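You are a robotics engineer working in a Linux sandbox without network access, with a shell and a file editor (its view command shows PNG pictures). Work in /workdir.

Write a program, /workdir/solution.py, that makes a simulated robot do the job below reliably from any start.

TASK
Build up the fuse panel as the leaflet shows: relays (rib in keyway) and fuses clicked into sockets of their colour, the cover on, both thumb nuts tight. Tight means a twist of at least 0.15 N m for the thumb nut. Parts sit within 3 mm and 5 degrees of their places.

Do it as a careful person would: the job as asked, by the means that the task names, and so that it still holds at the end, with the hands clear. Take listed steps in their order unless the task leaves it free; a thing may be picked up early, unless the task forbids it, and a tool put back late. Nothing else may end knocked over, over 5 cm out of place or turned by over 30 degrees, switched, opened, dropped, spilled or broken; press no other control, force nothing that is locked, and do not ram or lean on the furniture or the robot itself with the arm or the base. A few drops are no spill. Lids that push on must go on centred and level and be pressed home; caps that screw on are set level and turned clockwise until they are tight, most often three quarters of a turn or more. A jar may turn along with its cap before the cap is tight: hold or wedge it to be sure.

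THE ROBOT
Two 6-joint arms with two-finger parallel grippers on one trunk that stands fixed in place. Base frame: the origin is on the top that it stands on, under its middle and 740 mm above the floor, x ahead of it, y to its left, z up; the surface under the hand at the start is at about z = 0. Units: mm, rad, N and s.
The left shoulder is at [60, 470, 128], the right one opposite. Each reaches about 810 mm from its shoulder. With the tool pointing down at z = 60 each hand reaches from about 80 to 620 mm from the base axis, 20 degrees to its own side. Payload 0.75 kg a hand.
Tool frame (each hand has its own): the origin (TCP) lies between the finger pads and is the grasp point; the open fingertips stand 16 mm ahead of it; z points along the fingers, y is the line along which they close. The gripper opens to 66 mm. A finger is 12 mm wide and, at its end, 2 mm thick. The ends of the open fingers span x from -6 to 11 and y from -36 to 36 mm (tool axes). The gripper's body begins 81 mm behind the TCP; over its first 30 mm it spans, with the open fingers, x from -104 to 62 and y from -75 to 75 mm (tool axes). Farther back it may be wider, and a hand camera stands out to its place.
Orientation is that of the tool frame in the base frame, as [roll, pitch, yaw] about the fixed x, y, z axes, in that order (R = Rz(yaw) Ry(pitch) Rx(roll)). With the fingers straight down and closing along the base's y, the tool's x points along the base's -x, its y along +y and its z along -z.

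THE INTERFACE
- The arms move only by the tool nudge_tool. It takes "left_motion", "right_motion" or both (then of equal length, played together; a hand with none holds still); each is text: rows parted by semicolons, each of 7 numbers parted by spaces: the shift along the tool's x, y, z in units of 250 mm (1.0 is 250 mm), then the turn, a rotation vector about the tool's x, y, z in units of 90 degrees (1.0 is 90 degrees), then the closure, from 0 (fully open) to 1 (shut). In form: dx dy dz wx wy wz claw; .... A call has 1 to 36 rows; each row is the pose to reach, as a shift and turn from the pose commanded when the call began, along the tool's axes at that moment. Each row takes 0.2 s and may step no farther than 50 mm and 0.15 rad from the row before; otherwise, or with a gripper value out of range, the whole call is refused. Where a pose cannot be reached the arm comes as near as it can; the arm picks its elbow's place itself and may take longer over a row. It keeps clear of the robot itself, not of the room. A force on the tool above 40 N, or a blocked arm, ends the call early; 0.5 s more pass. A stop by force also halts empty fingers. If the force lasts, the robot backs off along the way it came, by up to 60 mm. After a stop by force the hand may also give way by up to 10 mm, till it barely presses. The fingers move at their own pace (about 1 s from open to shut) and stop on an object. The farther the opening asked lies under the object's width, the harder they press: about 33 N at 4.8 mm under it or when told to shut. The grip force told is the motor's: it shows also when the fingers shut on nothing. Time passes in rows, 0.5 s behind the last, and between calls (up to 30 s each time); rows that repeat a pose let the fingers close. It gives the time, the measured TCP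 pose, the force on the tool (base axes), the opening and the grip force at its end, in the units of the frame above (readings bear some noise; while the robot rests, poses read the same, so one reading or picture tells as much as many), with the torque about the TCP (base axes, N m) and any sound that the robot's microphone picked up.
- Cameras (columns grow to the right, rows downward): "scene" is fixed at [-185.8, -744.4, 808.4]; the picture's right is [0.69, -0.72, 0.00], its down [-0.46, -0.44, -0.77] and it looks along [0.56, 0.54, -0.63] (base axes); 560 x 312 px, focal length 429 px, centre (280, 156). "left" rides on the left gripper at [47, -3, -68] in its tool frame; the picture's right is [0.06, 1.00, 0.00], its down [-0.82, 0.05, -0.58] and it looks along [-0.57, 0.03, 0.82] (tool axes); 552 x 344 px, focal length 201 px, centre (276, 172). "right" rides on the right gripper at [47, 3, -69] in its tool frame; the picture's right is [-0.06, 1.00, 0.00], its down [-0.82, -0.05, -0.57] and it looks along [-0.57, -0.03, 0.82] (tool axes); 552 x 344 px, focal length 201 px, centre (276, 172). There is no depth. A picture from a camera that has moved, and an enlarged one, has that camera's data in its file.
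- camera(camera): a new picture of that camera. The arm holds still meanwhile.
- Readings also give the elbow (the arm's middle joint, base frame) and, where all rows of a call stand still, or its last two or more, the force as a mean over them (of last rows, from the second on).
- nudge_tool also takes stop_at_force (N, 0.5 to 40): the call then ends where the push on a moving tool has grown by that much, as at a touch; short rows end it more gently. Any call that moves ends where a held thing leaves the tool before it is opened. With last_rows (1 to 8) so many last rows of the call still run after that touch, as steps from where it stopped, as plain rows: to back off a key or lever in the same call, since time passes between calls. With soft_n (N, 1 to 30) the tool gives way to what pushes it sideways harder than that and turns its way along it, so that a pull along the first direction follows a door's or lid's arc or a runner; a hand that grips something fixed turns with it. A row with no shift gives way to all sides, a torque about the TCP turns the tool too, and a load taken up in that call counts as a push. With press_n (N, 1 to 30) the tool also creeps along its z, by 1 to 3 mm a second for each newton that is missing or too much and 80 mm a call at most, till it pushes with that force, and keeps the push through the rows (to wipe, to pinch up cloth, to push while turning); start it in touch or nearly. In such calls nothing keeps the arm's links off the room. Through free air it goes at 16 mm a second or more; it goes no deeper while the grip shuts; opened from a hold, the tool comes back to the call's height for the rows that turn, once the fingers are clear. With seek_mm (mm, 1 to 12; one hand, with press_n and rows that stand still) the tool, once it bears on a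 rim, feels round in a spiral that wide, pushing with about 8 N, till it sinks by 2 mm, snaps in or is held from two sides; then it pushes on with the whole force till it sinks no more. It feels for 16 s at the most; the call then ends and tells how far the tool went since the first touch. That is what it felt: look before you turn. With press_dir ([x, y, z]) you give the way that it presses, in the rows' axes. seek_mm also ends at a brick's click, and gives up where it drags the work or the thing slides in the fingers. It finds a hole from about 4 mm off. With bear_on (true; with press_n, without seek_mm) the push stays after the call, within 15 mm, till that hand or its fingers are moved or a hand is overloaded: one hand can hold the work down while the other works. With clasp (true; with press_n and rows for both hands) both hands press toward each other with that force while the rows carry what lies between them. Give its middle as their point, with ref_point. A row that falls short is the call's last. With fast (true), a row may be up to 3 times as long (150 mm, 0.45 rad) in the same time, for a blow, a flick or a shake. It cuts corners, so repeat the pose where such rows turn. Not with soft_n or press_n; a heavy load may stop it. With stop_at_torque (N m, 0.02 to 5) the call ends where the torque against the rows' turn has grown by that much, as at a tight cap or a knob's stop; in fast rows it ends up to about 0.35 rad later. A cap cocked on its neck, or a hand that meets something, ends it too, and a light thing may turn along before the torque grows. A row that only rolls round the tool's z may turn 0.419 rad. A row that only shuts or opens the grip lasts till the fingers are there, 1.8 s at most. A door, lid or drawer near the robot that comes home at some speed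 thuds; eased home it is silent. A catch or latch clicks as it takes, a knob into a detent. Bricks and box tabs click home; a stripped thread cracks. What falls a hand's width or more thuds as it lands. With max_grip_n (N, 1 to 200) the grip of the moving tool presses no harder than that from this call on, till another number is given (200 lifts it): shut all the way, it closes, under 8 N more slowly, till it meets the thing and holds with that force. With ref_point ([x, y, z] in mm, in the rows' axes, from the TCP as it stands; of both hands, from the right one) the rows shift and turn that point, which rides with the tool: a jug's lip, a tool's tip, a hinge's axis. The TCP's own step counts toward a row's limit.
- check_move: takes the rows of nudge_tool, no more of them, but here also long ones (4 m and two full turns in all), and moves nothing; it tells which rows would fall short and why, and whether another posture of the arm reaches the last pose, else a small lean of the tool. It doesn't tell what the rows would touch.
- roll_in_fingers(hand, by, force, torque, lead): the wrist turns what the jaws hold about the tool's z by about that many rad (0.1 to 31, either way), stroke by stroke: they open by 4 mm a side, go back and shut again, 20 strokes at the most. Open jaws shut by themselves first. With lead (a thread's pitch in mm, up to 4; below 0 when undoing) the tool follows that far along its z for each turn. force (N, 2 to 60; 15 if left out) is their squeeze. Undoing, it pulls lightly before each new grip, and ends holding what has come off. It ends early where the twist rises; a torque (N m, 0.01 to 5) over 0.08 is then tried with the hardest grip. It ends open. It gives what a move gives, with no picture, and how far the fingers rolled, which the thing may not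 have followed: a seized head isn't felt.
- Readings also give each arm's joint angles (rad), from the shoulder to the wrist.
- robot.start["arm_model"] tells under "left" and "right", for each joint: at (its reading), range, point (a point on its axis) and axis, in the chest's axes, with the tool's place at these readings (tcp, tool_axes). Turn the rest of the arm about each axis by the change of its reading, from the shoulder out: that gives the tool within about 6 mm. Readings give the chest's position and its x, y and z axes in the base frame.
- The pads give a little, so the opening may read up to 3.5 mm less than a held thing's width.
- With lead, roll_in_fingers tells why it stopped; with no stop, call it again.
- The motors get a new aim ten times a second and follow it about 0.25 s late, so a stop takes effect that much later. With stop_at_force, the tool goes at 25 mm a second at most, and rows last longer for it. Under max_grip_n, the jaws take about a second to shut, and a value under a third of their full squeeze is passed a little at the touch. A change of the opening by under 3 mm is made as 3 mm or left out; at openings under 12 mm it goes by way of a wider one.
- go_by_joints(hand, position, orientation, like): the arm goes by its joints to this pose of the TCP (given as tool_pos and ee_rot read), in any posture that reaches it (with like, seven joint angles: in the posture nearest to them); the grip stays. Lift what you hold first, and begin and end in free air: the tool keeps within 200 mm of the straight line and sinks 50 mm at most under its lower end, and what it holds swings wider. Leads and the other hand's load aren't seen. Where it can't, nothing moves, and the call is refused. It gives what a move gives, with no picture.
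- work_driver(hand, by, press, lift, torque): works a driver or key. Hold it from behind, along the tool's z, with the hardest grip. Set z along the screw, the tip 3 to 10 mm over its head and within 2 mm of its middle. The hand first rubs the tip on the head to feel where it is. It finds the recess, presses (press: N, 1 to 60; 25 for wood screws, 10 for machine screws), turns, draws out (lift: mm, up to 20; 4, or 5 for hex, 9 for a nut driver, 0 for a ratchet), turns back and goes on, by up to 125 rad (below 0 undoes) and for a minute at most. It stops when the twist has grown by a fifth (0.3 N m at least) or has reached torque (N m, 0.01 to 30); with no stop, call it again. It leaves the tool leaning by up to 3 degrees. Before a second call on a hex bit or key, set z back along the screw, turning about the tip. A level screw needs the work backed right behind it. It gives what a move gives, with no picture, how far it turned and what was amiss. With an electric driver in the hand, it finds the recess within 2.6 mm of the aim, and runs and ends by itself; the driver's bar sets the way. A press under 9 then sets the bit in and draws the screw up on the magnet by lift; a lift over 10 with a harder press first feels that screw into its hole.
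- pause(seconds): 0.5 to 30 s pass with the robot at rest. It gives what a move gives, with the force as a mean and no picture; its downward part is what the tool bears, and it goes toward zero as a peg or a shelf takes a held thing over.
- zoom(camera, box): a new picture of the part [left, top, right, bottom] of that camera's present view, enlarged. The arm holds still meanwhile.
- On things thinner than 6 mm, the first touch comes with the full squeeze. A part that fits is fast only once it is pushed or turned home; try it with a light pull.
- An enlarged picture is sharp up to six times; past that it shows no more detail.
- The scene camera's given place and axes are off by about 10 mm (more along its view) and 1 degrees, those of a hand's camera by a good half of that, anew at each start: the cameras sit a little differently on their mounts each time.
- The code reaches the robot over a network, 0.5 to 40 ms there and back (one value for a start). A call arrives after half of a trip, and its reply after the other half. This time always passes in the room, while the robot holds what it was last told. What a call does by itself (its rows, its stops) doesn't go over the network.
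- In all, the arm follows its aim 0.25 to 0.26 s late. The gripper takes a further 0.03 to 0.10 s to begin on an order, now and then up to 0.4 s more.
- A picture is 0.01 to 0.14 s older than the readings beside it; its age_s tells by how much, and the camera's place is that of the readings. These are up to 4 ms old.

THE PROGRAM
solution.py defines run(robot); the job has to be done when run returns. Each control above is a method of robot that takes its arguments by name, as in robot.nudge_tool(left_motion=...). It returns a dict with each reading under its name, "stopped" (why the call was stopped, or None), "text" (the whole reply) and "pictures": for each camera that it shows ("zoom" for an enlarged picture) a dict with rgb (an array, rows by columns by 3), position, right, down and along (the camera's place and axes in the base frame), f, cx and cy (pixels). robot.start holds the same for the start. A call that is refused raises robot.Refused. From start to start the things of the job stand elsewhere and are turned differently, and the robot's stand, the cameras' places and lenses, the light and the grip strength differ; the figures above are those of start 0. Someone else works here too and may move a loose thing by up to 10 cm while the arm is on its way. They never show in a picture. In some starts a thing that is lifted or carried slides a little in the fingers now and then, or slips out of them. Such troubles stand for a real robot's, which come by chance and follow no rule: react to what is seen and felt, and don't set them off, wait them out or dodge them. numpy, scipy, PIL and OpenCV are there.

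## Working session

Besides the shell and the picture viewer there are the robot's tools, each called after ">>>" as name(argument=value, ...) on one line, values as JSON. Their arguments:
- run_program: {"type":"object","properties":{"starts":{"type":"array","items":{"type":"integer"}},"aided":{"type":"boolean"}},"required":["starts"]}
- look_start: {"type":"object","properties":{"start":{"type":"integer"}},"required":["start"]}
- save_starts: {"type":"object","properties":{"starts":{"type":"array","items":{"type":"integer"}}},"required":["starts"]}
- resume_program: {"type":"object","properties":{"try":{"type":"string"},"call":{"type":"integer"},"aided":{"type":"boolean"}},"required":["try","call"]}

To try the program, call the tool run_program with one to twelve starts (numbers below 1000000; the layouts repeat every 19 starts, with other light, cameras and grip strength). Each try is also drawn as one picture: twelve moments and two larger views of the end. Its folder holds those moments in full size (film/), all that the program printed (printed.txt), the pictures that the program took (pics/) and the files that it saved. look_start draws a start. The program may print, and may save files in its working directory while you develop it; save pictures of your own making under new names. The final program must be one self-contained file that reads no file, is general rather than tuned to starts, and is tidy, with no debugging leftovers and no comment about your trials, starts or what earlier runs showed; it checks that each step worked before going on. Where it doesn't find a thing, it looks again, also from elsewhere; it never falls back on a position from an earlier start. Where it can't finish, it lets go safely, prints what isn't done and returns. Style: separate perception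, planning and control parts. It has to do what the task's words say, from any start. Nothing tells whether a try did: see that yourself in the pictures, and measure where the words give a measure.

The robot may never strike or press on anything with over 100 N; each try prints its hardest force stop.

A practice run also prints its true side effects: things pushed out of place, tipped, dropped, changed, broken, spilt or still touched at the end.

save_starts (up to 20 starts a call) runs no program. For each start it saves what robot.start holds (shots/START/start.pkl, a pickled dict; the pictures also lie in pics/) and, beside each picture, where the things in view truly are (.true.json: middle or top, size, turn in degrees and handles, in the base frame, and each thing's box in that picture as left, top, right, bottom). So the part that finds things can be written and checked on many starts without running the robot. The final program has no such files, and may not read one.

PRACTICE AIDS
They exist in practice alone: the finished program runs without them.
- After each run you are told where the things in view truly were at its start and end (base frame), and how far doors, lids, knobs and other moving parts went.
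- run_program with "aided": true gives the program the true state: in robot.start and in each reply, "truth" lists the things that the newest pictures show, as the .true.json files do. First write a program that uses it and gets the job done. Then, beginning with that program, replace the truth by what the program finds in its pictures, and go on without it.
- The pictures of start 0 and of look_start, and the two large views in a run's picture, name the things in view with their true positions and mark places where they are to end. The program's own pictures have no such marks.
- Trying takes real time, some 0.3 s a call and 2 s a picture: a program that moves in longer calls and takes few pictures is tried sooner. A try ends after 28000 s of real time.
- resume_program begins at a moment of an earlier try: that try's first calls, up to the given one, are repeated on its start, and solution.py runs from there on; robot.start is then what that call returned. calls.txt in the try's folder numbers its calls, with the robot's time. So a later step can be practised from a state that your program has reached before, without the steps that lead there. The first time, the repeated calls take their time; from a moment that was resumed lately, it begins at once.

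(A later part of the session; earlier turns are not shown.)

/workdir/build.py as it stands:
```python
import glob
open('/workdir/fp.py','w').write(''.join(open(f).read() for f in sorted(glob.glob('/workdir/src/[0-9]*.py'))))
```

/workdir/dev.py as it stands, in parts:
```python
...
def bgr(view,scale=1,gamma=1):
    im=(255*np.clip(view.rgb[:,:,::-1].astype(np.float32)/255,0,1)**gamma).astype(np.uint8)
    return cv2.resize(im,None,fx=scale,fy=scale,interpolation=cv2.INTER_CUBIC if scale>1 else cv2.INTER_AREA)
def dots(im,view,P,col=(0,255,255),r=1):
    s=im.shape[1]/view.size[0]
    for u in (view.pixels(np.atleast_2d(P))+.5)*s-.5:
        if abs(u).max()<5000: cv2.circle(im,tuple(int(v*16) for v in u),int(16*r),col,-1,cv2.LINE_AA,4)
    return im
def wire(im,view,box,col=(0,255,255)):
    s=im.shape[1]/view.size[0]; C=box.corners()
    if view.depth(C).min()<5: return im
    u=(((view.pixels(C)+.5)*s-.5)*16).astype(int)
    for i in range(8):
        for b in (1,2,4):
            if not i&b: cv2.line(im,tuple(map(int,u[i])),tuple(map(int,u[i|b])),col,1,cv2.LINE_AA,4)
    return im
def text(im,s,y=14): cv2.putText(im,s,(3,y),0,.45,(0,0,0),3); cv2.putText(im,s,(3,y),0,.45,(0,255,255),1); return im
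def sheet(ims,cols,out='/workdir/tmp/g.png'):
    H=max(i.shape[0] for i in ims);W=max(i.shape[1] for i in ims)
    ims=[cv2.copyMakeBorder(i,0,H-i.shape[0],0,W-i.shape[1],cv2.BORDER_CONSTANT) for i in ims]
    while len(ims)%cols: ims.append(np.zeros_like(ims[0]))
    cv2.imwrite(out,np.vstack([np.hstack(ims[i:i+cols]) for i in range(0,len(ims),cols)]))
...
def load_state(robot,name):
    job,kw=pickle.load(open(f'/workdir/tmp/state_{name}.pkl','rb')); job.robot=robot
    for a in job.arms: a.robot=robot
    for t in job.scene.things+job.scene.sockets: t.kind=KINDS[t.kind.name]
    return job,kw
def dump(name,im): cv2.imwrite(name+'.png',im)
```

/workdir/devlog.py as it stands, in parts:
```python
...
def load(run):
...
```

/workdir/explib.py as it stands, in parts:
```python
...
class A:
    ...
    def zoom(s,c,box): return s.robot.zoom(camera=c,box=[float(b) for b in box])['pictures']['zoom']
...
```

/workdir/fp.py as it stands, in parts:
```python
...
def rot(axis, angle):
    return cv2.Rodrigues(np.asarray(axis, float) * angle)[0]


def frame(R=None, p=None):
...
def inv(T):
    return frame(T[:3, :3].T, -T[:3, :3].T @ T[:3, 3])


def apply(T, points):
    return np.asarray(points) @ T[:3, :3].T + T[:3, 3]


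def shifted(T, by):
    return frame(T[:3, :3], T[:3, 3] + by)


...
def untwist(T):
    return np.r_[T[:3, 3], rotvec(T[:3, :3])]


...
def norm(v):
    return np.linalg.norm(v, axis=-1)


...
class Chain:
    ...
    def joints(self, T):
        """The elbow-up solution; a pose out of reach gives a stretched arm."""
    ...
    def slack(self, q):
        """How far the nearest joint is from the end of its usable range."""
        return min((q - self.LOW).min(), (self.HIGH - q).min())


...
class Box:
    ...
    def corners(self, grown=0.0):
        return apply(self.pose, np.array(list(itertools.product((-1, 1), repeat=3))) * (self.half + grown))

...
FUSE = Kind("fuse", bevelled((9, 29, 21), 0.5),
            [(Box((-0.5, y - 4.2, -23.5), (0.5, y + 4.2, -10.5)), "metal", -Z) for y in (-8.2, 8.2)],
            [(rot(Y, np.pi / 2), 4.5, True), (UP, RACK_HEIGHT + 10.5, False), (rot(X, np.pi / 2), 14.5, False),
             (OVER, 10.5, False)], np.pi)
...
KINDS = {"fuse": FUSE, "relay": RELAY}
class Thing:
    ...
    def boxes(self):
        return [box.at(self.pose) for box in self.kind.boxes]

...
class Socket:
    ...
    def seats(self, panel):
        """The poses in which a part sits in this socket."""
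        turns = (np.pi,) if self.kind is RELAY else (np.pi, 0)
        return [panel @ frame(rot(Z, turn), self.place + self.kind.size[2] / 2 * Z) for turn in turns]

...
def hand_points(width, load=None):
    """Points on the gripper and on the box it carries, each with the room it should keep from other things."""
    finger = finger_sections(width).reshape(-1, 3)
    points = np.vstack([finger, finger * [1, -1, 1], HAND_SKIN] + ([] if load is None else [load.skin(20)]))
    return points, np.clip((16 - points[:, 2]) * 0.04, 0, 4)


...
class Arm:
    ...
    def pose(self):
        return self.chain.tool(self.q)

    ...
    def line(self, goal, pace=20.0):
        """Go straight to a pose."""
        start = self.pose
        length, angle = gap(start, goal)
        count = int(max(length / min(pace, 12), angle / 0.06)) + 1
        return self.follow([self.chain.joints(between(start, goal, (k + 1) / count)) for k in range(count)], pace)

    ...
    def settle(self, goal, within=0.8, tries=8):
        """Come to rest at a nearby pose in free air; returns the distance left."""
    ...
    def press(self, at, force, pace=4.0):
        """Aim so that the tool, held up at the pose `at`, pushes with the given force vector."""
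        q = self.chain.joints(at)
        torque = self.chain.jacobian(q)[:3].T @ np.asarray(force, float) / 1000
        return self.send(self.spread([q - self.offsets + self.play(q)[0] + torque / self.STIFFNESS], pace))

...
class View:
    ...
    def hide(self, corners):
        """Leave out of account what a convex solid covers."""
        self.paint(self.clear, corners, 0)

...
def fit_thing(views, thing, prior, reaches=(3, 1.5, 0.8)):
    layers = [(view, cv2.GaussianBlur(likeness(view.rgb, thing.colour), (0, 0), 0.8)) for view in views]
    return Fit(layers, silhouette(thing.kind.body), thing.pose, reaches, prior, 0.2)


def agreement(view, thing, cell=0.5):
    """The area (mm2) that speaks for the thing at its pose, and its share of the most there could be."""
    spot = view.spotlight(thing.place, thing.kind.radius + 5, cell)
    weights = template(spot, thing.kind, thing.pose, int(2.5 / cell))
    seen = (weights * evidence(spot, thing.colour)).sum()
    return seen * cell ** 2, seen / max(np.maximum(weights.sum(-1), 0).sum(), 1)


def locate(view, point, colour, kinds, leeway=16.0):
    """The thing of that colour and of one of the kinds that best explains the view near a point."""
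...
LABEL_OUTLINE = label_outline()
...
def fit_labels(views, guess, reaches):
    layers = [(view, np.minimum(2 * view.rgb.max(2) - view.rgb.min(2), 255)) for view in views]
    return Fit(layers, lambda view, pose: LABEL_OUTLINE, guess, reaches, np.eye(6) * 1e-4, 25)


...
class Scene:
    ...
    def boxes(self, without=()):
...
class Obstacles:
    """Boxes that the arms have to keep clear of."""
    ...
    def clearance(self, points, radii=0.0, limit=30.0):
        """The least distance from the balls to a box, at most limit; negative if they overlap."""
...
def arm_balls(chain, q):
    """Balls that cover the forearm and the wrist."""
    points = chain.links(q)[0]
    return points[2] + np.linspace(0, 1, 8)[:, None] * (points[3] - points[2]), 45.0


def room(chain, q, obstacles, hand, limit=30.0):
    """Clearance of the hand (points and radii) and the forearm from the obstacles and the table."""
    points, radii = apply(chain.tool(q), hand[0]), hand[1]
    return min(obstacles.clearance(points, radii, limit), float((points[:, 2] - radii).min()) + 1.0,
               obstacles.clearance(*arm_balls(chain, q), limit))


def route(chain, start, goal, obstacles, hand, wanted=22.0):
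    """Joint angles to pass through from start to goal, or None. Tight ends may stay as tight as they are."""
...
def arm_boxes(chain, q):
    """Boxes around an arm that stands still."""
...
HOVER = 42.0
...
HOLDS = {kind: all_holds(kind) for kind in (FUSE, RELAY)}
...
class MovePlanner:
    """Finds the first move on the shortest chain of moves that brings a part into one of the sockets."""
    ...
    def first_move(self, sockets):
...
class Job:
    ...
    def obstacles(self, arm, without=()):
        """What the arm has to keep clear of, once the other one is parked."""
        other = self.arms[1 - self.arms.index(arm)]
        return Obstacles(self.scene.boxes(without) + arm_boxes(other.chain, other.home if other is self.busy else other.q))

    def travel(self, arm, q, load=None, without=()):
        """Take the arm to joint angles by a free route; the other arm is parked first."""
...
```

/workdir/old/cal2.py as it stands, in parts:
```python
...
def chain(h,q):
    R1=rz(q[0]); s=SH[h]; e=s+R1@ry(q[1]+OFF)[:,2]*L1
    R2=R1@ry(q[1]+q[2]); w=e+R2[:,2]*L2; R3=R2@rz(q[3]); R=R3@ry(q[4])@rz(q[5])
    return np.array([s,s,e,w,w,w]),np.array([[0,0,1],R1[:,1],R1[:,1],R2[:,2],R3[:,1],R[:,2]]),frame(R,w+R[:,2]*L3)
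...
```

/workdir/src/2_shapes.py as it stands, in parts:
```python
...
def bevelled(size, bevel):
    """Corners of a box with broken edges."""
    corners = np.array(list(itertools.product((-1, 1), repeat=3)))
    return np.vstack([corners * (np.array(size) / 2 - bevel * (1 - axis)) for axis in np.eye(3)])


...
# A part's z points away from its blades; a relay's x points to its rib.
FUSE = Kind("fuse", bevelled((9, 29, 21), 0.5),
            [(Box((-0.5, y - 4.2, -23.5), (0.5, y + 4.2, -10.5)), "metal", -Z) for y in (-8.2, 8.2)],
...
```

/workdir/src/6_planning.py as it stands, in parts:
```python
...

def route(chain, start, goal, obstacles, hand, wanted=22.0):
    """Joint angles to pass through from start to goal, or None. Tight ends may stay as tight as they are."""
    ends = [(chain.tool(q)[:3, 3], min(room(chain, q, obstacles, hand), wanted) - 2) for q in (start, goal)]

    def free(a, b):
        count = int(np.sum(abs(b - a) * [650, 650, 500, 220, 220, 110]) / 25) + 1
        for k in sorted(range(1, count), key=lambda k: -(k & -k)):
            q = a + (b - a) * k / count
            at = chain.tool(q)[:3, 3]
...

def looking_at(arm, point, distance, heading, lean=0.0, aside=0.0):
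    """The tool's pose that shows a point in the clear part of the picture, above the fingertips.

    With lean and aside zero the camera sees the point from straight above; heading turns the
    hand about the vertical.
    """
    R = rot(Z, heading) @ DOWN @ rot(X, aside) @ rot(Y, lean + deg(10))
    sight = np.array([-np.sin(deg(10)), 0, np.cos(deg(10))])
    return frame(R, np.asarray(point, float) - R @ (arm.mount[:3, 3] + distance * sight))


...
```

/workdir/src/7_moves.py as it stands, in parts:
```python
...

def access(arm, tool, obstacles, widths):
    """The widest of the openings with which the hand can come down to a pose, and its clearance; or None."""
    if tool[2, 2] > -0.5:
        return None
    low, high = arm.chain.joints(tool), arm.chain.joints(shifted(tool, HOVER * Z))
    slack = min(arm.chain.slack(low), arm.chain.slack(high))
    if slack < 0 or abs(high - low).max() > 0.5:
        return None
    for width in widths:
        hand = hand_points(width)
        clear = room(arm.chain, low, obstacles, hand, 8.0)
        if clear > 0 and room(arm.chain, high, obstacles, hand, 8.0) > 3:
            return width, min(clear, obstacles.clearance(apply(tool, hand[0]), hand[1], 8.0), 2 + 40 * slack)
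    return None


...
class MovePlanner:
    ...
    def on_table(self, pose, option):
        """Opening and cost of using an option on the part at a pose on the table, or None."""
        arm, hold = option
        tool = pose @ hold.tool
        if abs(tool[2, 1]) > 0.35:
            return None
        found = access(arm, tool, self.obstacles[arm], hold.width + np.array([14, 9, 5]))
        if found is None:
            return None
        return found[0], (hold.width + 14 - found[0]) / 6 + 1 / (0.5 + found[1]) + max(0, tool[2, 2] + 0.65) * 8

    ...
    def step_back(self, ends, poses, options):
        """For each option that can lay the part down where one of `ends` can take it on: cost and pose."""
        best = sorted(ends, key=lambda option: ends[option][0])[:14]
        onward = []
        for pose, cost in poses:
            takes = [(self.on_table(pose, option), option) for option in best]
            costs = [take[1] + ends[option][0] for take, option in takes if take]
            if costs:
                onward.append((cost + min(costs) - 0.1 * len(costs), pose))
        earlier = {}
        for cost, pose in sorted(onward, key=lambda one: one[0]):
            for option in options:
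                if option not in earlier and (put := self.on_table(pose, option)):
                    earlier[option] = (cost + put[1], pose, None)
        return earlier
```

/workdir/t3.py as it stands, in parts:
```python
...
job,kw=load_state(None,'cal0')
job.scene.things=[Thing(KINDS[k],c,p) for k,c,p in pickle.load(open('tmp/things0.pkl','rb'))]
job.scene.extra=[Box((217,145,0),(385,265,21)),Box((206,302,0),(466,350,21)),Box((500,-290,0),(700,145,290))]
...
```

```bash
cd /workdir; cat > t4.py <<'E'
from dev import *
job,kw=load_state(None,'cal0')
job.scene.things=[Thing(KINDS[k],c,p) for k,c,p in pickle.load(open('tmp/things0.pkl','rb'))]
job.scene.extra=[Box((217,145,0),(385,265,21)),Box((206,302,0),(466,350,21)),Box((500,-290,0),(700,145,290))]
for i in (2,3,6,7,8,9,10,11,12,13):
    t=job.scene.things[i]
    print(t,t.place)
    for a in job.arms:
        o=job.arms[1-job.arms.index(a)]
        ob=Obstacles(job.scene.boxes([t])+arm_boxes(o.chain,o.home))
        s=''
        for h in HOLDS[t.kind]:
            tool=t.pose@h.tool
            if abs(tool[2,1])>.35 or tool[2,2]>-.5: continue
            q=a.chain.joints(tool); q2=a.chain.joints(shifted(tool,HOVER*Z))
            sl=min(a.chain.slack(q),a.chain.slack(q2))
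            if sl<0:
                j=np.argmin(np.minimum(np.minimum(q-a.chain.LOW,a.chain.HIGH-q),np.minimum(q2-a.chain.LOW,a.chain.HIGH-q2)))
                s+=f' [{int(h.axis@[1,2,0])}:{np.degrees(h.angle):.0f} j{j}]'; continue
            hp=hand_points(h.width+5); P=apply(tool,hp[0])
            s+=f' [{int(h.axis@[1,2,0])}:{np.degrees(h.angle):.0f} o{ob.clearance(P,hp[1]):.0f} t{(P[:,2]-hp[1]).min()+1:.1f} a{ob.clearance(*arm_balls(a.chain,q)):.0f}]'
        if 'o' in s: print('   ',a.side,s)
E
python3 t4.py | cut -c1-900
```

```text
blue relay [580.02 347.51  14.02]
    left  [1:-135 j4] [1:-110 o30 t10.8 a30] [1:-90 o30 t12.5 a30] [1:-70 j2] [1:-55 j4] [1:-47 j4] [1:-41 j4] [1:-35 j4] [-1:35 j4] [-1:41 j4] [-1:47 j4] [-1:55 j4] [-1:70 j2] [-1:90 j5] [-1:110 o30 t10.8 a30] [-1:135 j4]
green fuse [169.66 296.46   4.52]
    left  [2:-135 j2] [2:-110 j2] [2:-90 o8 t3.0 a30] [2:-70 o9 t2.1 a30] [2:-55 o4 t2.0 a30] [2:-47 o-4 t2.0 a30] [2:-41 o-5 t-8.4 a30] [2:-35 o-9 t-24.8 a30] [-2:35 j5] [-2:41 j5] [-2:47 j5] [-2:55 j5] [-2:70 o10 t2.2 a30] [-2:90 o-7 t3.0 a30] [-2:110 j2] [-2:135 j2]
yellow fuse [431.96 127.47   4.51]
    left  [2:-135 o4 t2.1 a30] [2:-110 o-5 t2.2 a30] [2:-90 o-47 t3.0 a20] [2:-70 o-85 t2.1 a-46] [2:-55 j4] [2:-47 j4] [2:-41 j4] [2:-35 j4] [-2:35 j4] [-2:41 j4] [-2:47 j4] [-2:55 j4] [-2:70 o-40 t2.2 a-41] [-2:90 o4 t3.0 a26] [-2:110 o22 t2.1 a30] [-2:135 o-10 t1.9 a30]
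blue fuse [273.76 120.36   4.51]
    left  [2:-135 o-13 t2.1 a30] [2:-110 o0 t2.2 a30] [2:-90 o4 t3.0 a30] [2:-70 o-1 t2.1 a30] [2:-55 o-7 t2.0 a30] [2:-47 o-9 t2.0 a30] [2:-41 o-11 t-8.4 a30] [2:-35 o-13 t-24.8 a30] [-2:35 o-14 t2.1 a30] [-2:41 o-6 t2.1 a30] [-2:47 o-5 t2.1 a30] [-2:55 o-3 t2.1 a30] [-2:70 o3 t2.2 a30] [-2:90 o2 t3.0 a30] [-2:110 o-5 t2.1 a30] [-2:135 o-19 t1.9 a30]
    right  [2:-135 o-13 t2.1 a30] [2:-110 o0 t2.2 a30] [2:-90 j2] [2:-70 j2] [2:-55 j4] [2:-47 j4] [2:-41 j4] [2:-35 j4] [-2:35 j4] [-2:41 j4] [-2:47 j4] [-2:55 j4] [-2:70 j2] [-2:90 j2] [-2:110 o-5 t2.1 a30] [-2:135 o-19 t1.9 a30]
yellow fuse [173.7   86.6    4.52]
    left  [2:-135 o-2 t2.1 a-7] [2:-110 o18 t2.2 a30] [2:-90 o3 t3.0 a30] [2:-70 o-7 t2.1 a30] [2:-55 o-16 t2.0 a30] [2:-47 o-20 t2.0 a30] [2:-41 o-20 t-8.4 a30] [2:-35 o-21 t-24.8 a30] [-2:35 o-19 t2.1 a30] [-2:41 o-18 t2.1 a30] [-2:47 o-15 t2.1 a30] [-2:55 o-11 t2.1 a30] [-2:70 o-4 t2.2 a30] [-2:90 o10 t3.0 a30] [-2:110 o-8 t2.1 a30] [-2:135 o-35 t2.0 a-12]
    right  [2:-135 o-2 t2.1 a-7] [2:-110 o18 t2.2 a30] [2:-90 o3 t3.0 a30] [2:-70 j2] [2:-55 j2] [2:-47 j2] [2:-41 j1] [2:-35 j1] [-2:35 j1] [-2:41 j1] [-2:47 j2] [-2:55 j2] [-2:70 j2] [-2:90 o10 t3.0 a30] [-2:110 o-8 t2.1 a30] [-2:135 o-35 t2.0 a-12]
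blue relay [448.57  65.14  14.  ]
    left  [1:-135 j2] [1:-110 o-10 t10.7 a30] [1:-90 o-28 t12.3 a7] [1:-70 o-50 t10.6 a-31] [1:-55 o-53 t9.6 a-12] [1:-47 o-54 t9.2 a8] [1:-41 o-53 t-1.9 a22] [1:-35 o-52 t-18.4 a30] [-1:35 o-54 t9.0 a30] [-1:41 o-52 t9.1 a18] [-1:47 o-52 t9.3 a4] [-1:55 o-53 t9.7 a-16] [-1:70 o-47 t10.6 a-28] [-1:90 o-25 t12.3 a10] [-1:110 o-7 t10.6 a30] [-1:135 j2]
    right  [1:-135 o3 t9.3 a30] [1:-110 j2] [1:-90 j2] [1:-70 j2] [1:-55 j4] [1:-47 j4] [1:-41 j4] [1:-35 j4] [-1:35 j4] [-1:41 j4] [-1:47 j4] [-1:55 j4] [-1:70 j2] [-1:90 j2] [-1:110 j5] [-1:135 o-15 t9.1 a30]
orange fuse [403.7   -5.55   4.5 ]
    left  [2:-135 o-38 t2.1 a-40] [2:-110 o-5 t2.2 a8] [2:-90 o7 t3.0 a30] [2:-70 j2] [2:-55 j2] [2:-47 j2] [2:-41 j1] [2:-35 j1] [-2:35 j1] [-2:41 j1] [-2:47 j2] [-2:55 j2] [-2:70 j2] [-2:90 o7 t3.0 a30] [-2:110 o-24 t2.1 a4] [-2:135 o-39 t1.9 a-42]
    right  [2:-135 j4] [2:-110 j5] [2:-90 j5] [2:-70 j5] [2:-55 j5] [2:-47 j5] [2:-41 j4] [2:-35 j3] [-2:35 j3] [-2:41 j4] [-2:47 j4] [-2:55 o-4 t2.1 a30] [-2:70 o3 t2.2 a30] [-2:90 o7 t3.0 a30] [-2:110 j2] [-2:135 j4]
green fuse [463.46 -26.48   4.49]
    right  [2:-135 j4] [2:-110 j5] [2:-90 j5] [2:-70 j5] [2:-55 j5] [2:-47 j4] [2:-41 j4] [2:-35 j4] [-2:35 j4] [-2:41 j4] [-2:47 j4] [-2:55 o-1 t2.1 a30] [-2:70 o-30 t2.1 a30] [-2:90 j2] [-2:110 j2] [-2:135 j4]
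yellow fuse [166.82 -65.63   4.52]
    left  [2:-135 j2] [2:-110 j2] [2:-90 o9 t3.0 a30] [2:-70 o-7 t2.1 a30] [2:-55 o-37 t2.0 a18] [2:-47 o-40 t2.0 a-8] [2:-41 o-38 t-8.4 a-26] [2:-35 o-38 t-24.7 a-44] [-2:35 o-28 t2.1 a-39] [-2:41 o-20 t2.1 a-21] [-2:47 o-8 t2.1 a-3] [-2:55 o1 t2.1 a24] [-2:70 o17 t2.2 a30] [-2:90 o2 t3.0 a30] [-2:110 j2] [-2:135 j2]
    right  [2:-135 o-14 t2.1 a30] [2:-110 o-4 t2.2 a30] [2:-90 o9 t3.0 a30] [2:-70 o-7 t2.1 a30] [2:-55 o-37 t2.0 a18] [2:-47 o-40 t2.0 a-8] [2:-41 o-38 t-8.4 a-26] [2:-35 o-38 t-24.7 a-44] [-2:35 o-28 t2.1 a-39] [-2:41 o-20 t2.1 a-21] [-2:47 o-8 t2.1 a-3] [-2:55 o1 t2.1 a24] [-2:70 o17 t2.2 a30] [-2:90 o2 t3.0 a30] [-2:110 o-7 t2.1 a30] [-2:135 o-19 t2.0 a30]
orange fuse [ 407.23 -108.48    4.48]
    right  [2:-135 j4] [2:-110 j5] [2:-90 j5] [2:-70 j5] [2:-55 j4] [2:-47 j4] [2:-41 j4] [2:-35 o-22 t-25.0 a27] [-2:35 j5] [-2:41 j4] [-2:47 j4] [-2:55 o-5 t2.1 a30] [-2:70 o5 t2.1 a30] [-2:90 o-10 t2.9 a30] [-2:110 o-49 t2.1 a-10] [-2:135 j4]
```

```bash
cd /workdir; python3 - <<'E'
s=open('src/7_moves.py').read()
s=s.replace("""        best = sorted(ends, key=lambda option: ends[option][0])[:14]
        onward = []
        for pose, cost in poses:
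            takes = [(self.on_table(pose, option), option) for option in best]
""","""        best = sorted(ends, key=lambda option: ends[option][0])
        onward = []
        for pose, cost in poses:
            usable = [(arm, hold) for arm, hold in best if from_above(pose @ hold.tool)][:12]
            takes = [(self.on_table(pose, option), option) for option in usable]
""")
s=s.replace("""        if abs(tool[2, 1]) > 0.35:
            return None
        found""","""        if not from_above(tool):
            return None
        found""")
s=s.replace('''def access(arm''','''def from_above(tool):
    return tool[2, 2] < -0.5 and abs(tool[2, 1]) < 0.35


def access(arm''')
s=s.replace("""    if tool[2, 2] > -0.5:
        return None
    low""","""    low""")
open('src/7_moves.py','w').write(s)
E
python3 build.py; python3 t3.py
```

```text
[279.37 -48.95  34.  ] [(array([-19.24,   4.57,  -2.44,  49.48, -31.14, -30.2 ]), array([-2.1 ,  2.7 ,  0.2 ,  0.01, -0.  , -0.  ])), (array([-36.64,  -1.66,  -5.81,  80.22,   9.34, -50.26]), array([-0.35,  5.75, -3.57,  0.01,  0.01,  0.  ]))]
purple relay [437.93 429.56  14.01] z [ 0.23 -0.97  0.  ] x [ 0.97  0.23 -0.  ] -> ('left', array([-1., -0., -0.]), 110, 45.0, 'None', array([  90., -110.,   14.]), 0.94) 3.2
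white relay [339.14 416.17  14.  ] z [-0.25  0.97 -0.  ] x [-0.97 -0.25  0.  ] -> ('left', array([-1., -0., -0.]), 110, 45.0, 'None', array([  90., -110.,   14.]), 0.94) 3.3
blue relay [580.02 347.51  14.02] z [ 0.93 -0.38 -0.  ] x [ 0.38  0.93 -0.  ] -> ('left', array([1., 0., 0.]), -90, 45.0, 'None', array([  90., -110.,   14.]), 0.95) 3.7
green fuse [169.66 296.46   4.52] z [ 0.17 -0.99 -0.  ] x [ 0.  0. -1.] -> ('left', array([0., 1., 0.]), -90, 43.0, 'None', array([  90. , -110. ,    4.5]), 1.38) 3.2
red fuse [490.62 246.08   4.48] z [-0.75 -0.66 -0.  ] x [ 0.  0. -1.] -> ('left', array([-0., -1., -0.]), 41, 43.0, 'red fuse in row 2, place 4', array([269.16, -30.34,  44.5 ]), 1.29) 0.3
blue fuse [135.76 180.81   4.53] z [0.95 0.3  0.  ] x [ 0.  0. -1.] -> ('left', array([-0., -1., -0.]), 47, 43.0, 'blue fuse in row 3, place 5', array([231.43,   7.04,  44.5 ]), 1.41) 0.2
yellow fuse [431.96 127.47   4.51] z [ 0.89 -0.46 -0.  ] x [-0. -0. -1.] -> ('left', array([-0., -1., -0.]), 90, 43.0, 'None', array([  90. , -110. ,    4.5]), 1.38) 3.3
blue fuse [273.76 120.36   4.51] z [-0.05  1.    0.  ] x [-0.  0. -1.] -> ('left', array([0., 1., 0.]), -90, 43.0, 'None', array([  90. , -110. ,    4.5]), 1.38) 3.4
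yellow fuse [173.7   86.6    4.52] z [0.97 0.24 0.  ] x [ 0.  0. -1.] -> ('left', array([-0., -1., -0.]), 90, 43.0, 'None', array([  90. , -110. ,    4.5]), 1.51) 3.7
blue relay [448.57  65.14  14.  ] z [ 0.5   0.86 -0.  ] x [-0.86  0.5  -0.01] -> ('right', array([1., 0., 0.]), -135, 45.0, 'None', array([  90., -110.,   14.]), 1.23) 3.9
orange fuse [403.7   -5.55   4.5 ] z [-0.6 -0.8  0. ] x [-0. -0. -1.] -> ('left', array([0., 1., 0.]), -90, 43.0, 'None', array([  90. , -110. ,    4.5]), 1.38) 3.4
green fuse [463.46 -26.48   4.49] z [-0.71 -0.71  0.  ] x [-0.  0. -1.] -> None 0.0
yellow fuse [166.82 -65.63   4.52] z [-0.88  0.47  0.  ] x [-0. -0. -1.] -> ('right', array([0., 1., 0.]), -90, 43.0, 'None', array([130. , -50. ,   4.5]), 1.46) 3.5
orange fuse [ 407.23 -108.48    4.48] z [-0.75 -0.66 -0.  ] x [ 0. -0. -1.] -> ('right', array([-0., -1., -0.]), 70, 43.0, 'None', array([  90. , -110. ,    4.5]), 1.69) 3.4
```

```bash
cd /workdir; cat > exp1.py <<'E'
from dev import *
def setup(robot):
    job,kw=load_state(robot,'cal0')
    job.scene.things=[Thing(KINDS[k],c,p) for k,c,p in pickle.load(open('/workdir/tmp/things0.pkl','rb'))]
    job.scene.extra=[Box((217,145,0),(385,265,21)),Box((206,302,0),(466,350,21)),Box((500,-290,0),(700,145,290))]
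    return job
def plan(job,t,shunned=()):
    obs={}
    for a in job.arms:
        o=job.arms[1-job.arms.index(a)]
        obs[a]=Obstacles(job.scene.boxes([t])+arm_boxes(o.chain,o.home))
    return MovePlanner(t,obs,job.scene.panel,set(shunned)).first_move([s for s in job.scene.sockets if s.kind is t.kind and s.colour==t.colour and not s.filled])
N=[0]
def snap(view,things,tag,panel=None):
    im=bgr(view)
    for t in things:
        for b in t.boxes(): wire(im,view,b)
    if panel is not None: dots(im,view,apply(panel,LABEL_OUTLINE[0]),r=.7)
    dump(f'd{N[0]:02d}_{tag}',text(im,tag)); N[0]+=1
def rep(tag,T): 
    v=untwist(T); print(tag,v[:3],np.degrees(v[3:]))
def inhand(arm,part,hold,grip,tag):
    view=arm.view(apply(arm.pose@grip,np.vstack([b.corners() for b in part.kind.boxes])),10,hide_fingers=False)
    th=Thing(part.kind,part.colour,view.tool@grip)
    prior=np.diag([.02,.02,.02,1,1,1.]); ax=abs(hold.axis)
    prior[3:,3:]=np.diag(np.where(ax>0,30,1000))
    fit=fit_thing([view],th,prior,(4,2,1,.6)); th.pose=fit.pose
    snap(view,[th],tag)
    g=inv(view.tool)@fit.pose
    rep(f' inhand share {fit.share:.2f} agree {agreement(view,th)[1]:.2f} vs hold',hold.tool@g)
    return g
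def take(job,part,m):
    arm=m.arm
    tool=part.pose@m.hold.tool
    job.travel(arm,arm.chain.joints(shifted(tool,HOVER*Z)),without=[part])
    arm.grip(m.opening)
    view=arm.view(part.place,40)
    seen=locate(view,part.place,part.colour,[part.kind])
    snap(view,[seen],'hover'); rep(f' hover score {seen.score:.2f}',inv(part.pose)@seen.pose)
    if part.kind is FUSE and seen.pose[:3,0]@part.pose[:3,0]<0: seen.pose=seen.pose@frame(rot(Z,np.pi))
    part.pose=seen.pose
    tool=part.pose@m.hold.tool
    arm.line(shifted(tool,15*Z)); arm.line(tool,10); print(' left',arm.settle(tool),arm.force)
    snap(arm.view(part.place,30),[part],'down')
    print(' width',arm.grip(0),m.hold.width,arm.reading[arm.side+'_grasp_force']); rep(' tool moved',inv(tool)@arm.pose)
    grip=inv(arm.pose)@part.pose
    arm.line(shifted(tool,HOVER*Z)); print(' width',arm.width)
    return inhand(arm,part,m.hold,grip,'lifted')
def sight(job,arm,part,hold,grip,seat):
    view=arm.view(seat[:3,3],75)
    for b in part.kind.boxes: view.hide(b.at(view.tool@grip).corners(1.5))
    for s in job.scene.sockets:
        if s.filled: view.hide(s.kind.boxes[0].at(s.seats(job.scene.panel)[0]).corners(1.5))
    fit=fit_labels([view],job.scene.panel,(4,2,1,.6))
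    snap(view,[],'sight',fit.pose); rep(f' labels {fit.matched} {fit.share:.2f}',inv(job.scene.panel)@fit.pose)
    return fit.pose@inv(job.scene.panel)@seat
def state(arm,grip,seat,tag):
    v=untwist(inv(seat)@arm.pose@grip); print(' ',tag,v[:3],np.degrees(v[3:]),arm.force,arm.width,arm.heard); arm.heard.clear()
def insert(job,part,m,grip):
    arm=m.arm; seat=m.goal
    job.travel(arm,arm.chain.joints(shifted(seat,HOVER*Z)@inv(grip)),load=part.kind.boxes[0].at(grip),without=[part])
    arm.line(shifted(seat,24*Z)@inv(grip))
    grip=inhand(arm,part,m.hold,grip,'over')
    seat=sight(job,arm,part,m.hold,grip,m.goal)
    at=lambda h: shifted(seat,h*Z)@inv(grip)
    arm.line(at(20)); arm.settle(at(19),.5); state(arm,grip,seat,'settled')
    for h in (15,11,7,3,0):
        arm.line(at(h),10); state(arm,grip,seat,f'h{h}')
    for F in (6,12,18,24,30):
        h=(inv(seat)@arm.pose@grip)[2,3]
        arm.press(at(h),-F*Z); state(arm,grip,seat,f'F{F}')
    print(arm.reading['text'])
    grip=inhand(arm,part,m.hold,grip,'pressed'); state(arm,grip,seat,'end')
    arm.press(arm.pose,0*Z); arm.grip(m.hold.width+5); arm.line(shifted(arm.pose,HOVER*Z))
    part.pose=seat; m.socket.filled=True; job.scene.things.remove(part)
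    snap(arm.view(seat[:3,3],40),[part],'done')
def run(robot):
    job=setup(robot); T=list(job.scene.things)
    for i in (4,5):
        m=plan(job,T[i]); print(T[i],m.arm.side,np.degrees(m.hold.angle),m.socket)
        g=take(job,T[i],m); insert(job,T[i],m,g)
E
cat > solution.py <<'E'
import sys; sys.path.insert(0,'/workdir')
from exp1 import run
E
```

```text
(no output)
```

>>> resume_program(try="013_start0", call=79)

```text
start 0: the program crashed; ended at 109 s after 11 calls; force stops 0; side effects: aux fuse is still touched; picture: runs/014_start0/film.png
truly, at the start (base frame, mm): panel cover middle [345.0, -480.0, 29.0], turned 135.0 degrees; blue relay middle [440.0, 61.0, 14.0], turned -157.0 degrees; white relay middle [333.0, 409.0, 14.0], turned -95.0 degrees; purple relay middle [432.0, 435.0, 14.0], turned 84.0 degrees; white relay middle [546.0, 190.0, 14.0], turned -4.0 degrees; blue relay middle [569.0, 351.0, 14.0], turned 121.0 degrees; yellow blade fuse middle [421.0, 130.0, 5.0], turned 63.0 degrees; red blade fuse middle [489.0, 251.0, 5.0], turned -48.0 degrees; yellow blade fuse middle [168.0, -71.0, 5.0], turned -118.0 degrees; orange blade fuse middle [402.0, -1.0, 5.0], turned -36.0 degrees; blue blade fuse middle [124.0, 177.0, 5.0], turned 108.0 degrees; orange blade fuse middle [407.0, -103.0, 5.0], turned -48.0 degrees; blue blade fuse middle [268.0, 113.0, 9.0], turned -178.0 degrees; yellow blade fuse middle [162.0, 84.0, 5.0], turned 104.0 degrees; green blade fuse middle [162.0, 301.0, 5.0], turned 10.0 degrees; red blade fuse middle [108.0, -37.0, 5.0], turned 121.0 degrees
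truly, at the end (base frame, mm): panel cover middle [345.0, -480.0, 29.0], turned 135.0 degrees; blue relay middle [440.0, 61.0, 14.0], turned -157.0 degrees; white relay middle [333.0, 409.0, 14.0], turned -95.0 degrees; purple relay middle [432.0, 435.0, 14.0], turned 84.0 degrees; white relay middle [546.0, 190.0, 14.0], turned -4.0 degrees; blue relay middle [569.0, 351.0, 14.0], turned 121.0 degrees; green blade fuse middle [462.0, -21.0, 5.0], turned -45.0 degrees; yellow blade fuse middle [421.0, 130.0, 5.0], turned 63.0 degrees; red blade fuse middle [490.0, 250.0, 45.0], turned -49.0 degrees; yellow blade fuse middle [168.0, -71.0, 5.0], turned -118.0 degrees; orange blade fuse middle [402.0, -1.0, 5.0], turned -36.0 degrees; blue blade fuse middle [124.0, 177.0, 5.0], turned 108.0 degrees; orange blade fuse middle [407.0, -103.0, 5.0], turned -48.0 degrees; blue blade fuse middle [268.0, 113.0, 9.0], turned -178.0 degrees; yellow blade fuse middle [162.0, 84.0, 5.0], turned 104.0 degrees; green blade fuse middle [162.0, 301.0, 5.0], turned 10.0 degrees
red fuse left 41.0 red fuse in row 2, place 4
 hover score 0.80 [ 0.04 -0.82  0.64] [ 0.52 -0.22  0.08]
 left 0.5818827578087629 [ 2.4 -2.1  2.1]
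 width 27.7 29.0 33.0
 tool moved [0.36 1.44 0.39] [ 0.13 -0.21  0.6 ]
 width 27.7
 inhand share 0.92 agree 0.34 vs hold [-0.42  0.26 -2.59] [-0.19  0.08  0.1 ]
Traceback (most recent call last):
  File "/workdir/exp1.py", line 81, in run
    g=take(job,T[i],m); insert(job,T[i],m,g)
                        ~~~~~~^^^^^^^^^^^^^^
  File "/workdir/exp1.py", line 61, in insert
    job.travel(arm,arm.chain.joints(shifted(seat,HOVER*Z)@inv(grip)),load=part.kind.boxes[0].at(grip),without=[part])
    ~~~~~~~~~~^^^^^^^^^^^^^^^^^^^^^^^^^^^^^^^^^^^^^^^^^^^^^^^^^^^^^^^^^^^^^^^^^^^^^^^^^^^^^^^^^^^^^^^^^^^^^^^^^^^^^^^
  File "/workdir/fp.py", line 1183, in travel
    raise Trouble("no free way for the arm")
fp.Trouble: no free way for the arm
```

```bash
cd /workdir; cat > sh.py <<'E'
import sys,glob,cv2
from dev import sheet
run,cols=sys.argv[1],int(sys.argv[2]); pats=sys.argv[3:] or ['']
fs=[f for p in pats for f in sorted(glob.glob(f'/workdir/runs/{int(run):03d}_*/d*{p}*.png'))]
ims=[cv2.imread(f) for f in fs]; W=1500//cols
sheet([cv2.resize(i,(W,int(W*i.shape[0]/i.shape[1])),interpolation=cv2.INTER_AREA) if i.shape[1]>W else i for i in ims],cols); print(len(fs),[i.shape for i in ims[:2]])
E
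python3 sh.py 14 3
```

```text
3 [(344, 552, 3), (344, 552, 3)]
```

View /workdir/tmp/g.png

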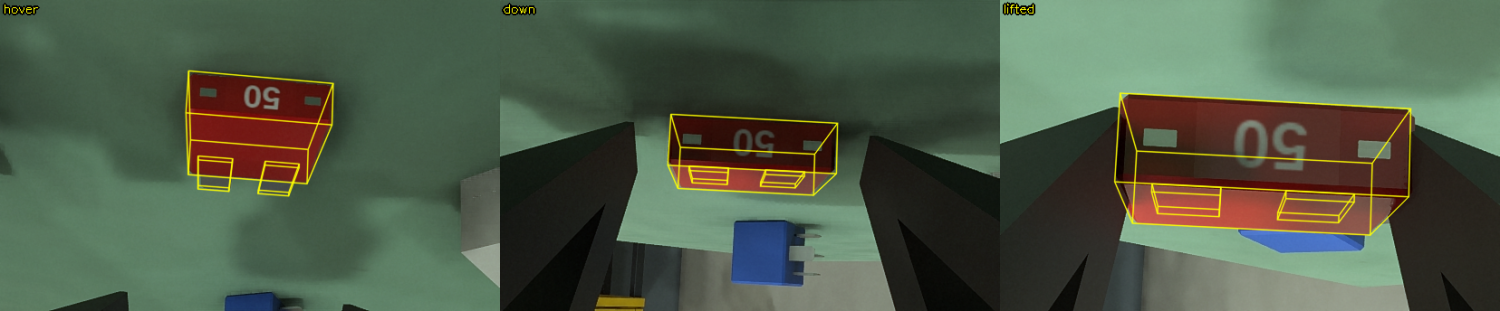

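```bash
cd /workdir; ls runs/014_start0/pics | tail -5; cat > t5.py <<'E'
from exp1 import *
job=setup(None); part=job.scene.things[4]; m=plan(job,part); arm=m.arm; job.busy=arm
grip=inv(m.hold.tool)
a=arm.chain.joints(shifted(part.pose@m.hold.tool,HOVER*Z)); b=arm.chain.joints(shifted(m.goal,HOVER*Z)@m.hold.tool)
print(a,b)
hand=hand_points(28,part.kind.boxes[0].at(grip))
R=job.arms[1]; print(R.q,R.home)
ob=job.obstacles(arm,[part])
for s in np.linspace(0,1,11):
    q=a+(b-a)*s; print(arm.chain.tool(q)[:3,3],room(arm.chain,q,ob,hand))
print(route(arm.chain,a,b,ob,hand))
E
python3 t5.py; python3 -c "
import cv2,glob
f=sorted(glob.glob('runs/014_start0/pics/*zoom.png'))[-1]
cv2.imwrite('tmp/g.png',cv2.resize(cv2.imread(f),None,fx=2.2,fy=2.2,interpolation=cv2.INTER_CUBIC))"
```

```text
099_zoom.png
104_zoom.json
104_zoom.png
108_zoom.json
108_zoom.png
[-0.82  0.53  1.63  0.96  1.18 -2.02] [-1.44  0.6   1.29  0.76  1.24  1.46]
[-0.28 -0.56  1.76  0.    1.69  0.01] [-0.25 -0.55  1.75  0.    1.7   0.  ]
[481.07 237.69  59.94] 3.227950210571289
[468.83 205.72  63.44] 8.663785934448242
[454.13 174.4   67.03] 13.8905029296875
[437.02 143.95  70.7 ] 30.0
[417.53 114.52  74.47] 23.447904586791992
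[395.75  86.33  78.34] 4.168114776611328
[371.75  59.53  82.3 ] 21.547471160888673
[345.63  34.32  86.37] 17.915878295898438
[317.49  10.85  90.53] 23.855663299560547
[287.46 -10.71  94.8 ] 30.0
[255.67 -30.21  99.18] 30.0
None
```

View /workdir/tmp/g.png

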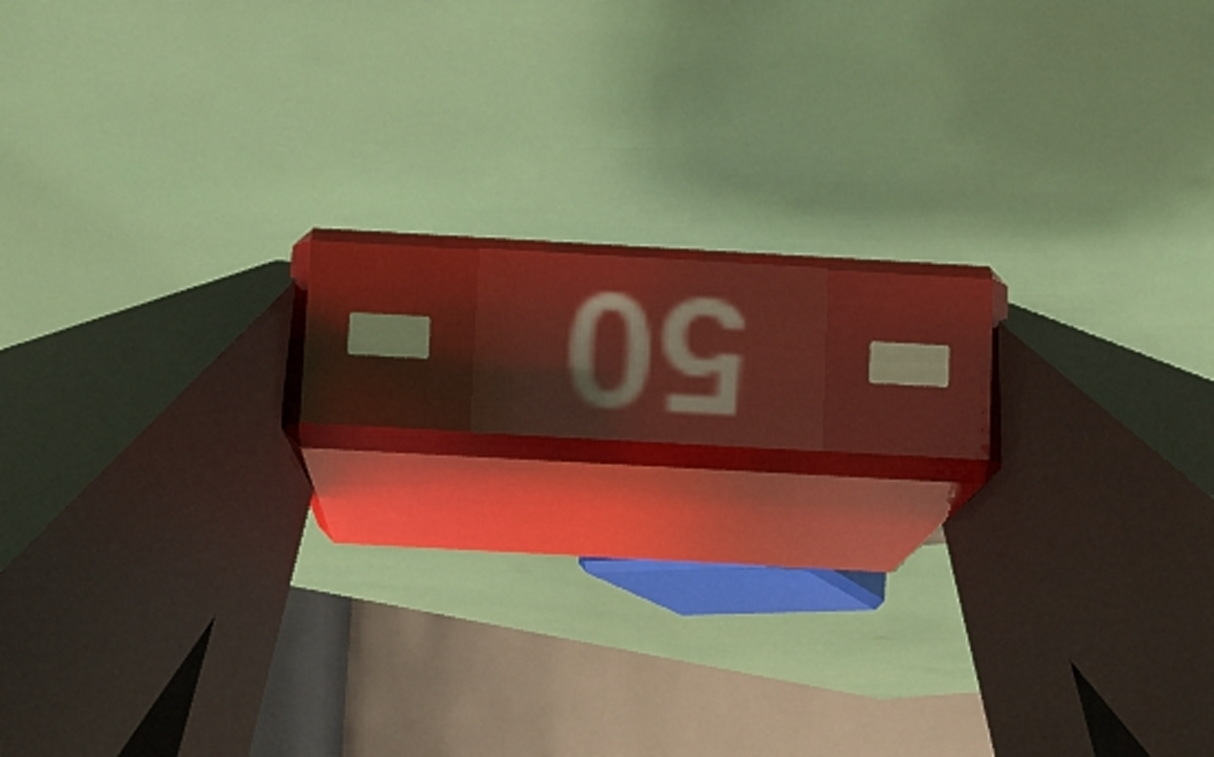

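```bash
cd /workdir; python3 - <<'E'
s=open('src/6_planning.py').read()
a=s.index('def route('); b=s.index('def looking_at')
s=s[:a]+'''def route(chain, start, goal, obstacles, hand):
    """Joint angles to pass through from start to goal, or None. Tight ends may stay as tight as they are."""
    ends = [(chain.tool(q)[:3, 3], room(chain, q, obstacles, hand) - 2) for q in (start, goal)]
    chance = np.random.default_rng(0)

    def free(a, b, wanted):
        count = int(np.sum(abs(b - a) * [650, 650, 500, 220, 220, 110]) / 25) + 1
        for k in sorted(range(1, count + 1), key=lambda k: -(k & -k)):
            q = a + (b - a) * k / count
            at = chain.tool(q)[:3, 3]
            needed = min(wanted, *(tight + 0.1 * max(norm(at - end) - 20, 0) for end, tight in ends))
            if room(chain, q, obstacles, hand) < needed:
                return False
        return True

    def raised(q, height, stray):
        lifted = chain.joints(shifted(chain.tool(q), height * np.r_[stray * chance.uniform(-1, 1, 2), 1]))
        if chain.slack(lifted) > 0 and abs(lifted - q).max() < 1:
            return lifted
        bend = np.array([0, -1, stray * chance.uniform(0, 1), 0, 0, 0])
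        return np.clip(q + bend * height / 450, chain.LOW, chain.HIGH)

    def paths():
        yield [goal]
        for height, stray in zip((50, 110, 190, 280) * 8, [0] * 4 + [0.8] * 28):
            yield [raised(start, height, stray), raised(goal, height, stray), goal]
        for height in (30, 80, 160) * 25:
            a, b = raised(start, height, 0.8), raised(goal, height, 0.8)
            c, d = a + chance.uniform(0, 0.5) * (b - a), b + chance.uniform(0, 0.5) * (a - b)
            c[1:3] = d[1:3] = chance.uniform(-0.8, 0.1), chance.uniform(0.9, 1.9)
            yield [a, c, d, b, goal]

    for wanted in (22, 10, 4):
        for path in paths():
            if all(free(a, b, wanted) for a, b in zip([start] + path, path)):
                return path
    return None


'''+s[b:]
open('src/6_planning.py','w').write(s)
s=open('src/2_shapes.py').read()
s=s.replace('bevelled((9, 29, 21), 0.5)','bevelled((9, 29, 21), 0.9)')
open('src/2_shapes.py','w').write(s)
s=open('exp1.py').read()
s=s.replace("prior=np.diag([.02,.02,.02,1,1,1.]); ax=abs(hold.axis)","ray=apply(inv(th.pose),view.eye); ray/=norm(ray); prior=np.diag([.02,.02,.02,1,1,1.]); prior[:3,:3]+=np.outer(ray,ray)*100; ax=abs(hold.axis)")
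open('exp1.py','w').write(s)
E
python3 build.py; python3 t5.py | tail -3
```

```text
[287.46 -10.71  94.8 ] 30.0
[255.67 -30.21  99.18] 30.0
[array([-0.9 ,  0.17,  1.79,  0.88,  1.35, -1.9 ]), array([-1.38,  0.46,  1.14,  0.71,  1.42,  1.7 ]), array([-1.44,  0.6 ,  1.29,  0.76,  1.24,  1.46])]
```

>>> resume_program(try="013_start0", call=79)

```text
start 0: the program crashed; ended at 183 s after 74 calls; force stops 0; side effects: none; picture: runs/015_start0/film.png
truly, at the start (base frame, mm): panel cover middle [345.0, -480.0, 29.0], turned 135.0 degrees; blue relay middle [440.0, 61.0, 14.0], turned -157.0 degrees; white relay middle [333.0, 409.0, 14.0], turned -95.0 degrees; purple relay middle [432.0, 435.0, 14.0], turned 84.0 degrees; white relay middle [546.0, 190.0, 14.0], turned -4.0 degrees; blue relay middle [569.0, 351.0, 14.0], turned 121.0 degrees; yellow blade fuse middle [421.0, 130.0, 5.0], turned 63.0 degrees; red blade fuse middle [489.0, 251.0, 5.0], turned -48.0 degrees; yellow blade fuse middle [168.0, -71.0, 5.0], turned -118.0 degrees; orange blade fuse middle [402.0, -1.0, 5.0], turned -36.0 degrees; blue blade fuse middle [124.0, 177.0, 5.0], turned 108.0 degrees; orange blade fuse middle [407.0, -103.0, 5.0], turned -48.0 degrees; blue blade fuse middle [268.0, 113.0, 9.0], turned -178.0 degrees; yellow blade fuse middle [162.0, 84.0, 5.0], turned 104.0 degrees; green blade fuse middle [162.0, 301.0, 5.0], turned 10.0 degrees; red blade fuse middle [108.0, -37.0, 5.0], turned 121.0 degrees
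truly, at the end (base frame, mm): panel cover middle [345.0, -480.0, 29.0], turned 135.0 degrees; blue relay middle [440.0, 61.0, 14.0], turned -157.0 degrees; white relay middle [333.0, 409.0, 14.0], turned -95.0 degrees; purple relay middle [432.0, 435.0, 14.0], turned 84.0 degrees; white relay middle [546.0, 190.0, 14.0], turned -4.0 degrees; blue relay middle [569.0, 351.0, 14.0], turned 121.0 degrees; green blade fuse middle [462.0, -21.0, 5.0], turned -45.0 degrees; yellow blade fuse middle [421.0, 130.0, 5.0], turned 63.0 degrees; red blade fuse middle [264.0, -32.0, 42.0], turned 90.0 degrees; yellow blade fuse middle [168.0, -71.0, 5.0], turned -118.0 degrees; orange blade fuse middle [402.0, -1.0, 5.0], turned -36.0 degrees; blue blade fuse middle [56.0, -96.0, 5.0], turned 142.0 degrees; blue blade fuse middle [268.0, 113.0, 9.0], turned -178.0 degrees; yellow blade fuse middle [162.0, 84.0, 5.0], turned 104.0 degrees; green blade fuse middle [162.0, 301.0, 5.0], turned 10.0 degrees; red blade fuse middle [109.0, -37.0, 5.0], turned 121.0 degrees
77 vs hold [0.19 0.29 0.44] [-0.31  8.92  0.82]
 inhand share 0.60 agree 0.76 vs hold [0.19 0.18 0.46] [-0.3   9.46  0.53]
 labels 0 0.00 [0. 0. 0.] [0. 0. 0.]
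  settled [-14.87  11.64   8.88] [ 1.61 -0.15  0.17] [-0.6 -3.6 -0.4] 27.7 []
  h15 [-11.    16.5    6.66] [ 3.16 -0.28  0.6 ] [-0.8  2.3 -0.1] 27.7 []
  h11 [-12.22  15.71   4.48] [3.31 0.06 0.42] [-0.6 -1.4  0.9] 27.7 []
  h7 [-1.67 16.33  5.83] [ 3.13 -0.37  0.69] [-0.1 -3.9 -0.1] 27.7 []
  h3 [-10.22  15.42   2.93] [3.17 0.42 0.14] [ 0.8  7.8 -0.5] 27.7 []
  h0 [-0.37 15.86  3.26] [3.42 0.08 0.42] [-0.6 -5.1  7. ] 27.7 []
  F6 [-0.04 16.36  4.05] [ 3.07 -0.28  0.64] [-0.1  1.3  0.8] 27.7 []
  F12 [-0.18 16.64  4.11] [ 3.02 -0.33  0.73] [-0.6  8.   5.9] 27.7 []
  F18 [ 1.09 16.17  4.67] [ 2.9  -0.38  0.75] [ 0.2 -0.7 15.1] 27.9 []
  F24 [ 2.38 16.08  5.04] [ 3.02 -0.44  0.8 ] [ 0.8  8.6 19. ] 27.7 []
  F30 [ 2.43 15.77  4.96] [ 2.84 -0.44  0.65] [-1.   7.9 23.9] 27.7 []
time_s: 177.9
left_tool_pos: [80.1, -91.0, 18.4]
left_ee_rot: [3.075, 0.168, -2.171]
left_wrist_force: [-1.0, 7.9, 23.9]
left_ft_torque: [-0.42, -0.18, 0.03]
left_width: 27.7
left_grasp_force: 32.6
left_joint angles: [1.55, 1.129, 0.0, 0.401, -0.044, 1.785, 2.52]
left_elbow: [66.1, 173.1, 203.0]
right_tool_pos: [268.7, -538.3, 332.9]
right_ee_rot: [-3.081, 0.27, 2.833]
right_wrist_force: [0.3, 0.5, 0.5]
right_ft_torque: [0.01, 0.01, 0.0]
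right_width: 66.0
right_grasp_force: 0.0
right_joint angles: [-0.244, -0.569, 0.0, 1.756, -0.079, 1.688, 0.052]
right_elbow: [-48.0, -442.8, 413.0]
left joints allow a turn about the tool's z of: [5.585, -0.524]
chest position: [-0.0, -0.1, 128.0]
chest axes: [[1.0, 0.0, 0.0001], [0.0, 1.0, -0.0001], [-0.0001, 0.0001, 1.0]]
 inhand share 0.62 agree 0.69 vs hold [-0.33  0.34  1.46] [-0.31 17.79  0.07]
  end [ 1.75 15.88  5.86] [2.85 7.91 0.42] [-1.   7.9 23.9] 27.7 []
Traceback (most recent call last):
  File "/workdir/exp1.py", line 81, in run
    g=take(job,T[i],m); insert(job,T[i],m,g)
                        ~~~~~~^^^^^^^^^^^^^^
  File "/workdir/exp1.py", line 75, in insert
    part.pose=seat; m.socket.filled=True; job.scene.things.remove(part)
                    ^^^^^^^^^^^^^^^
AttributeError: 'NoneType' object has no attribute 'filled' and no __dict__ for setting new attributes
```

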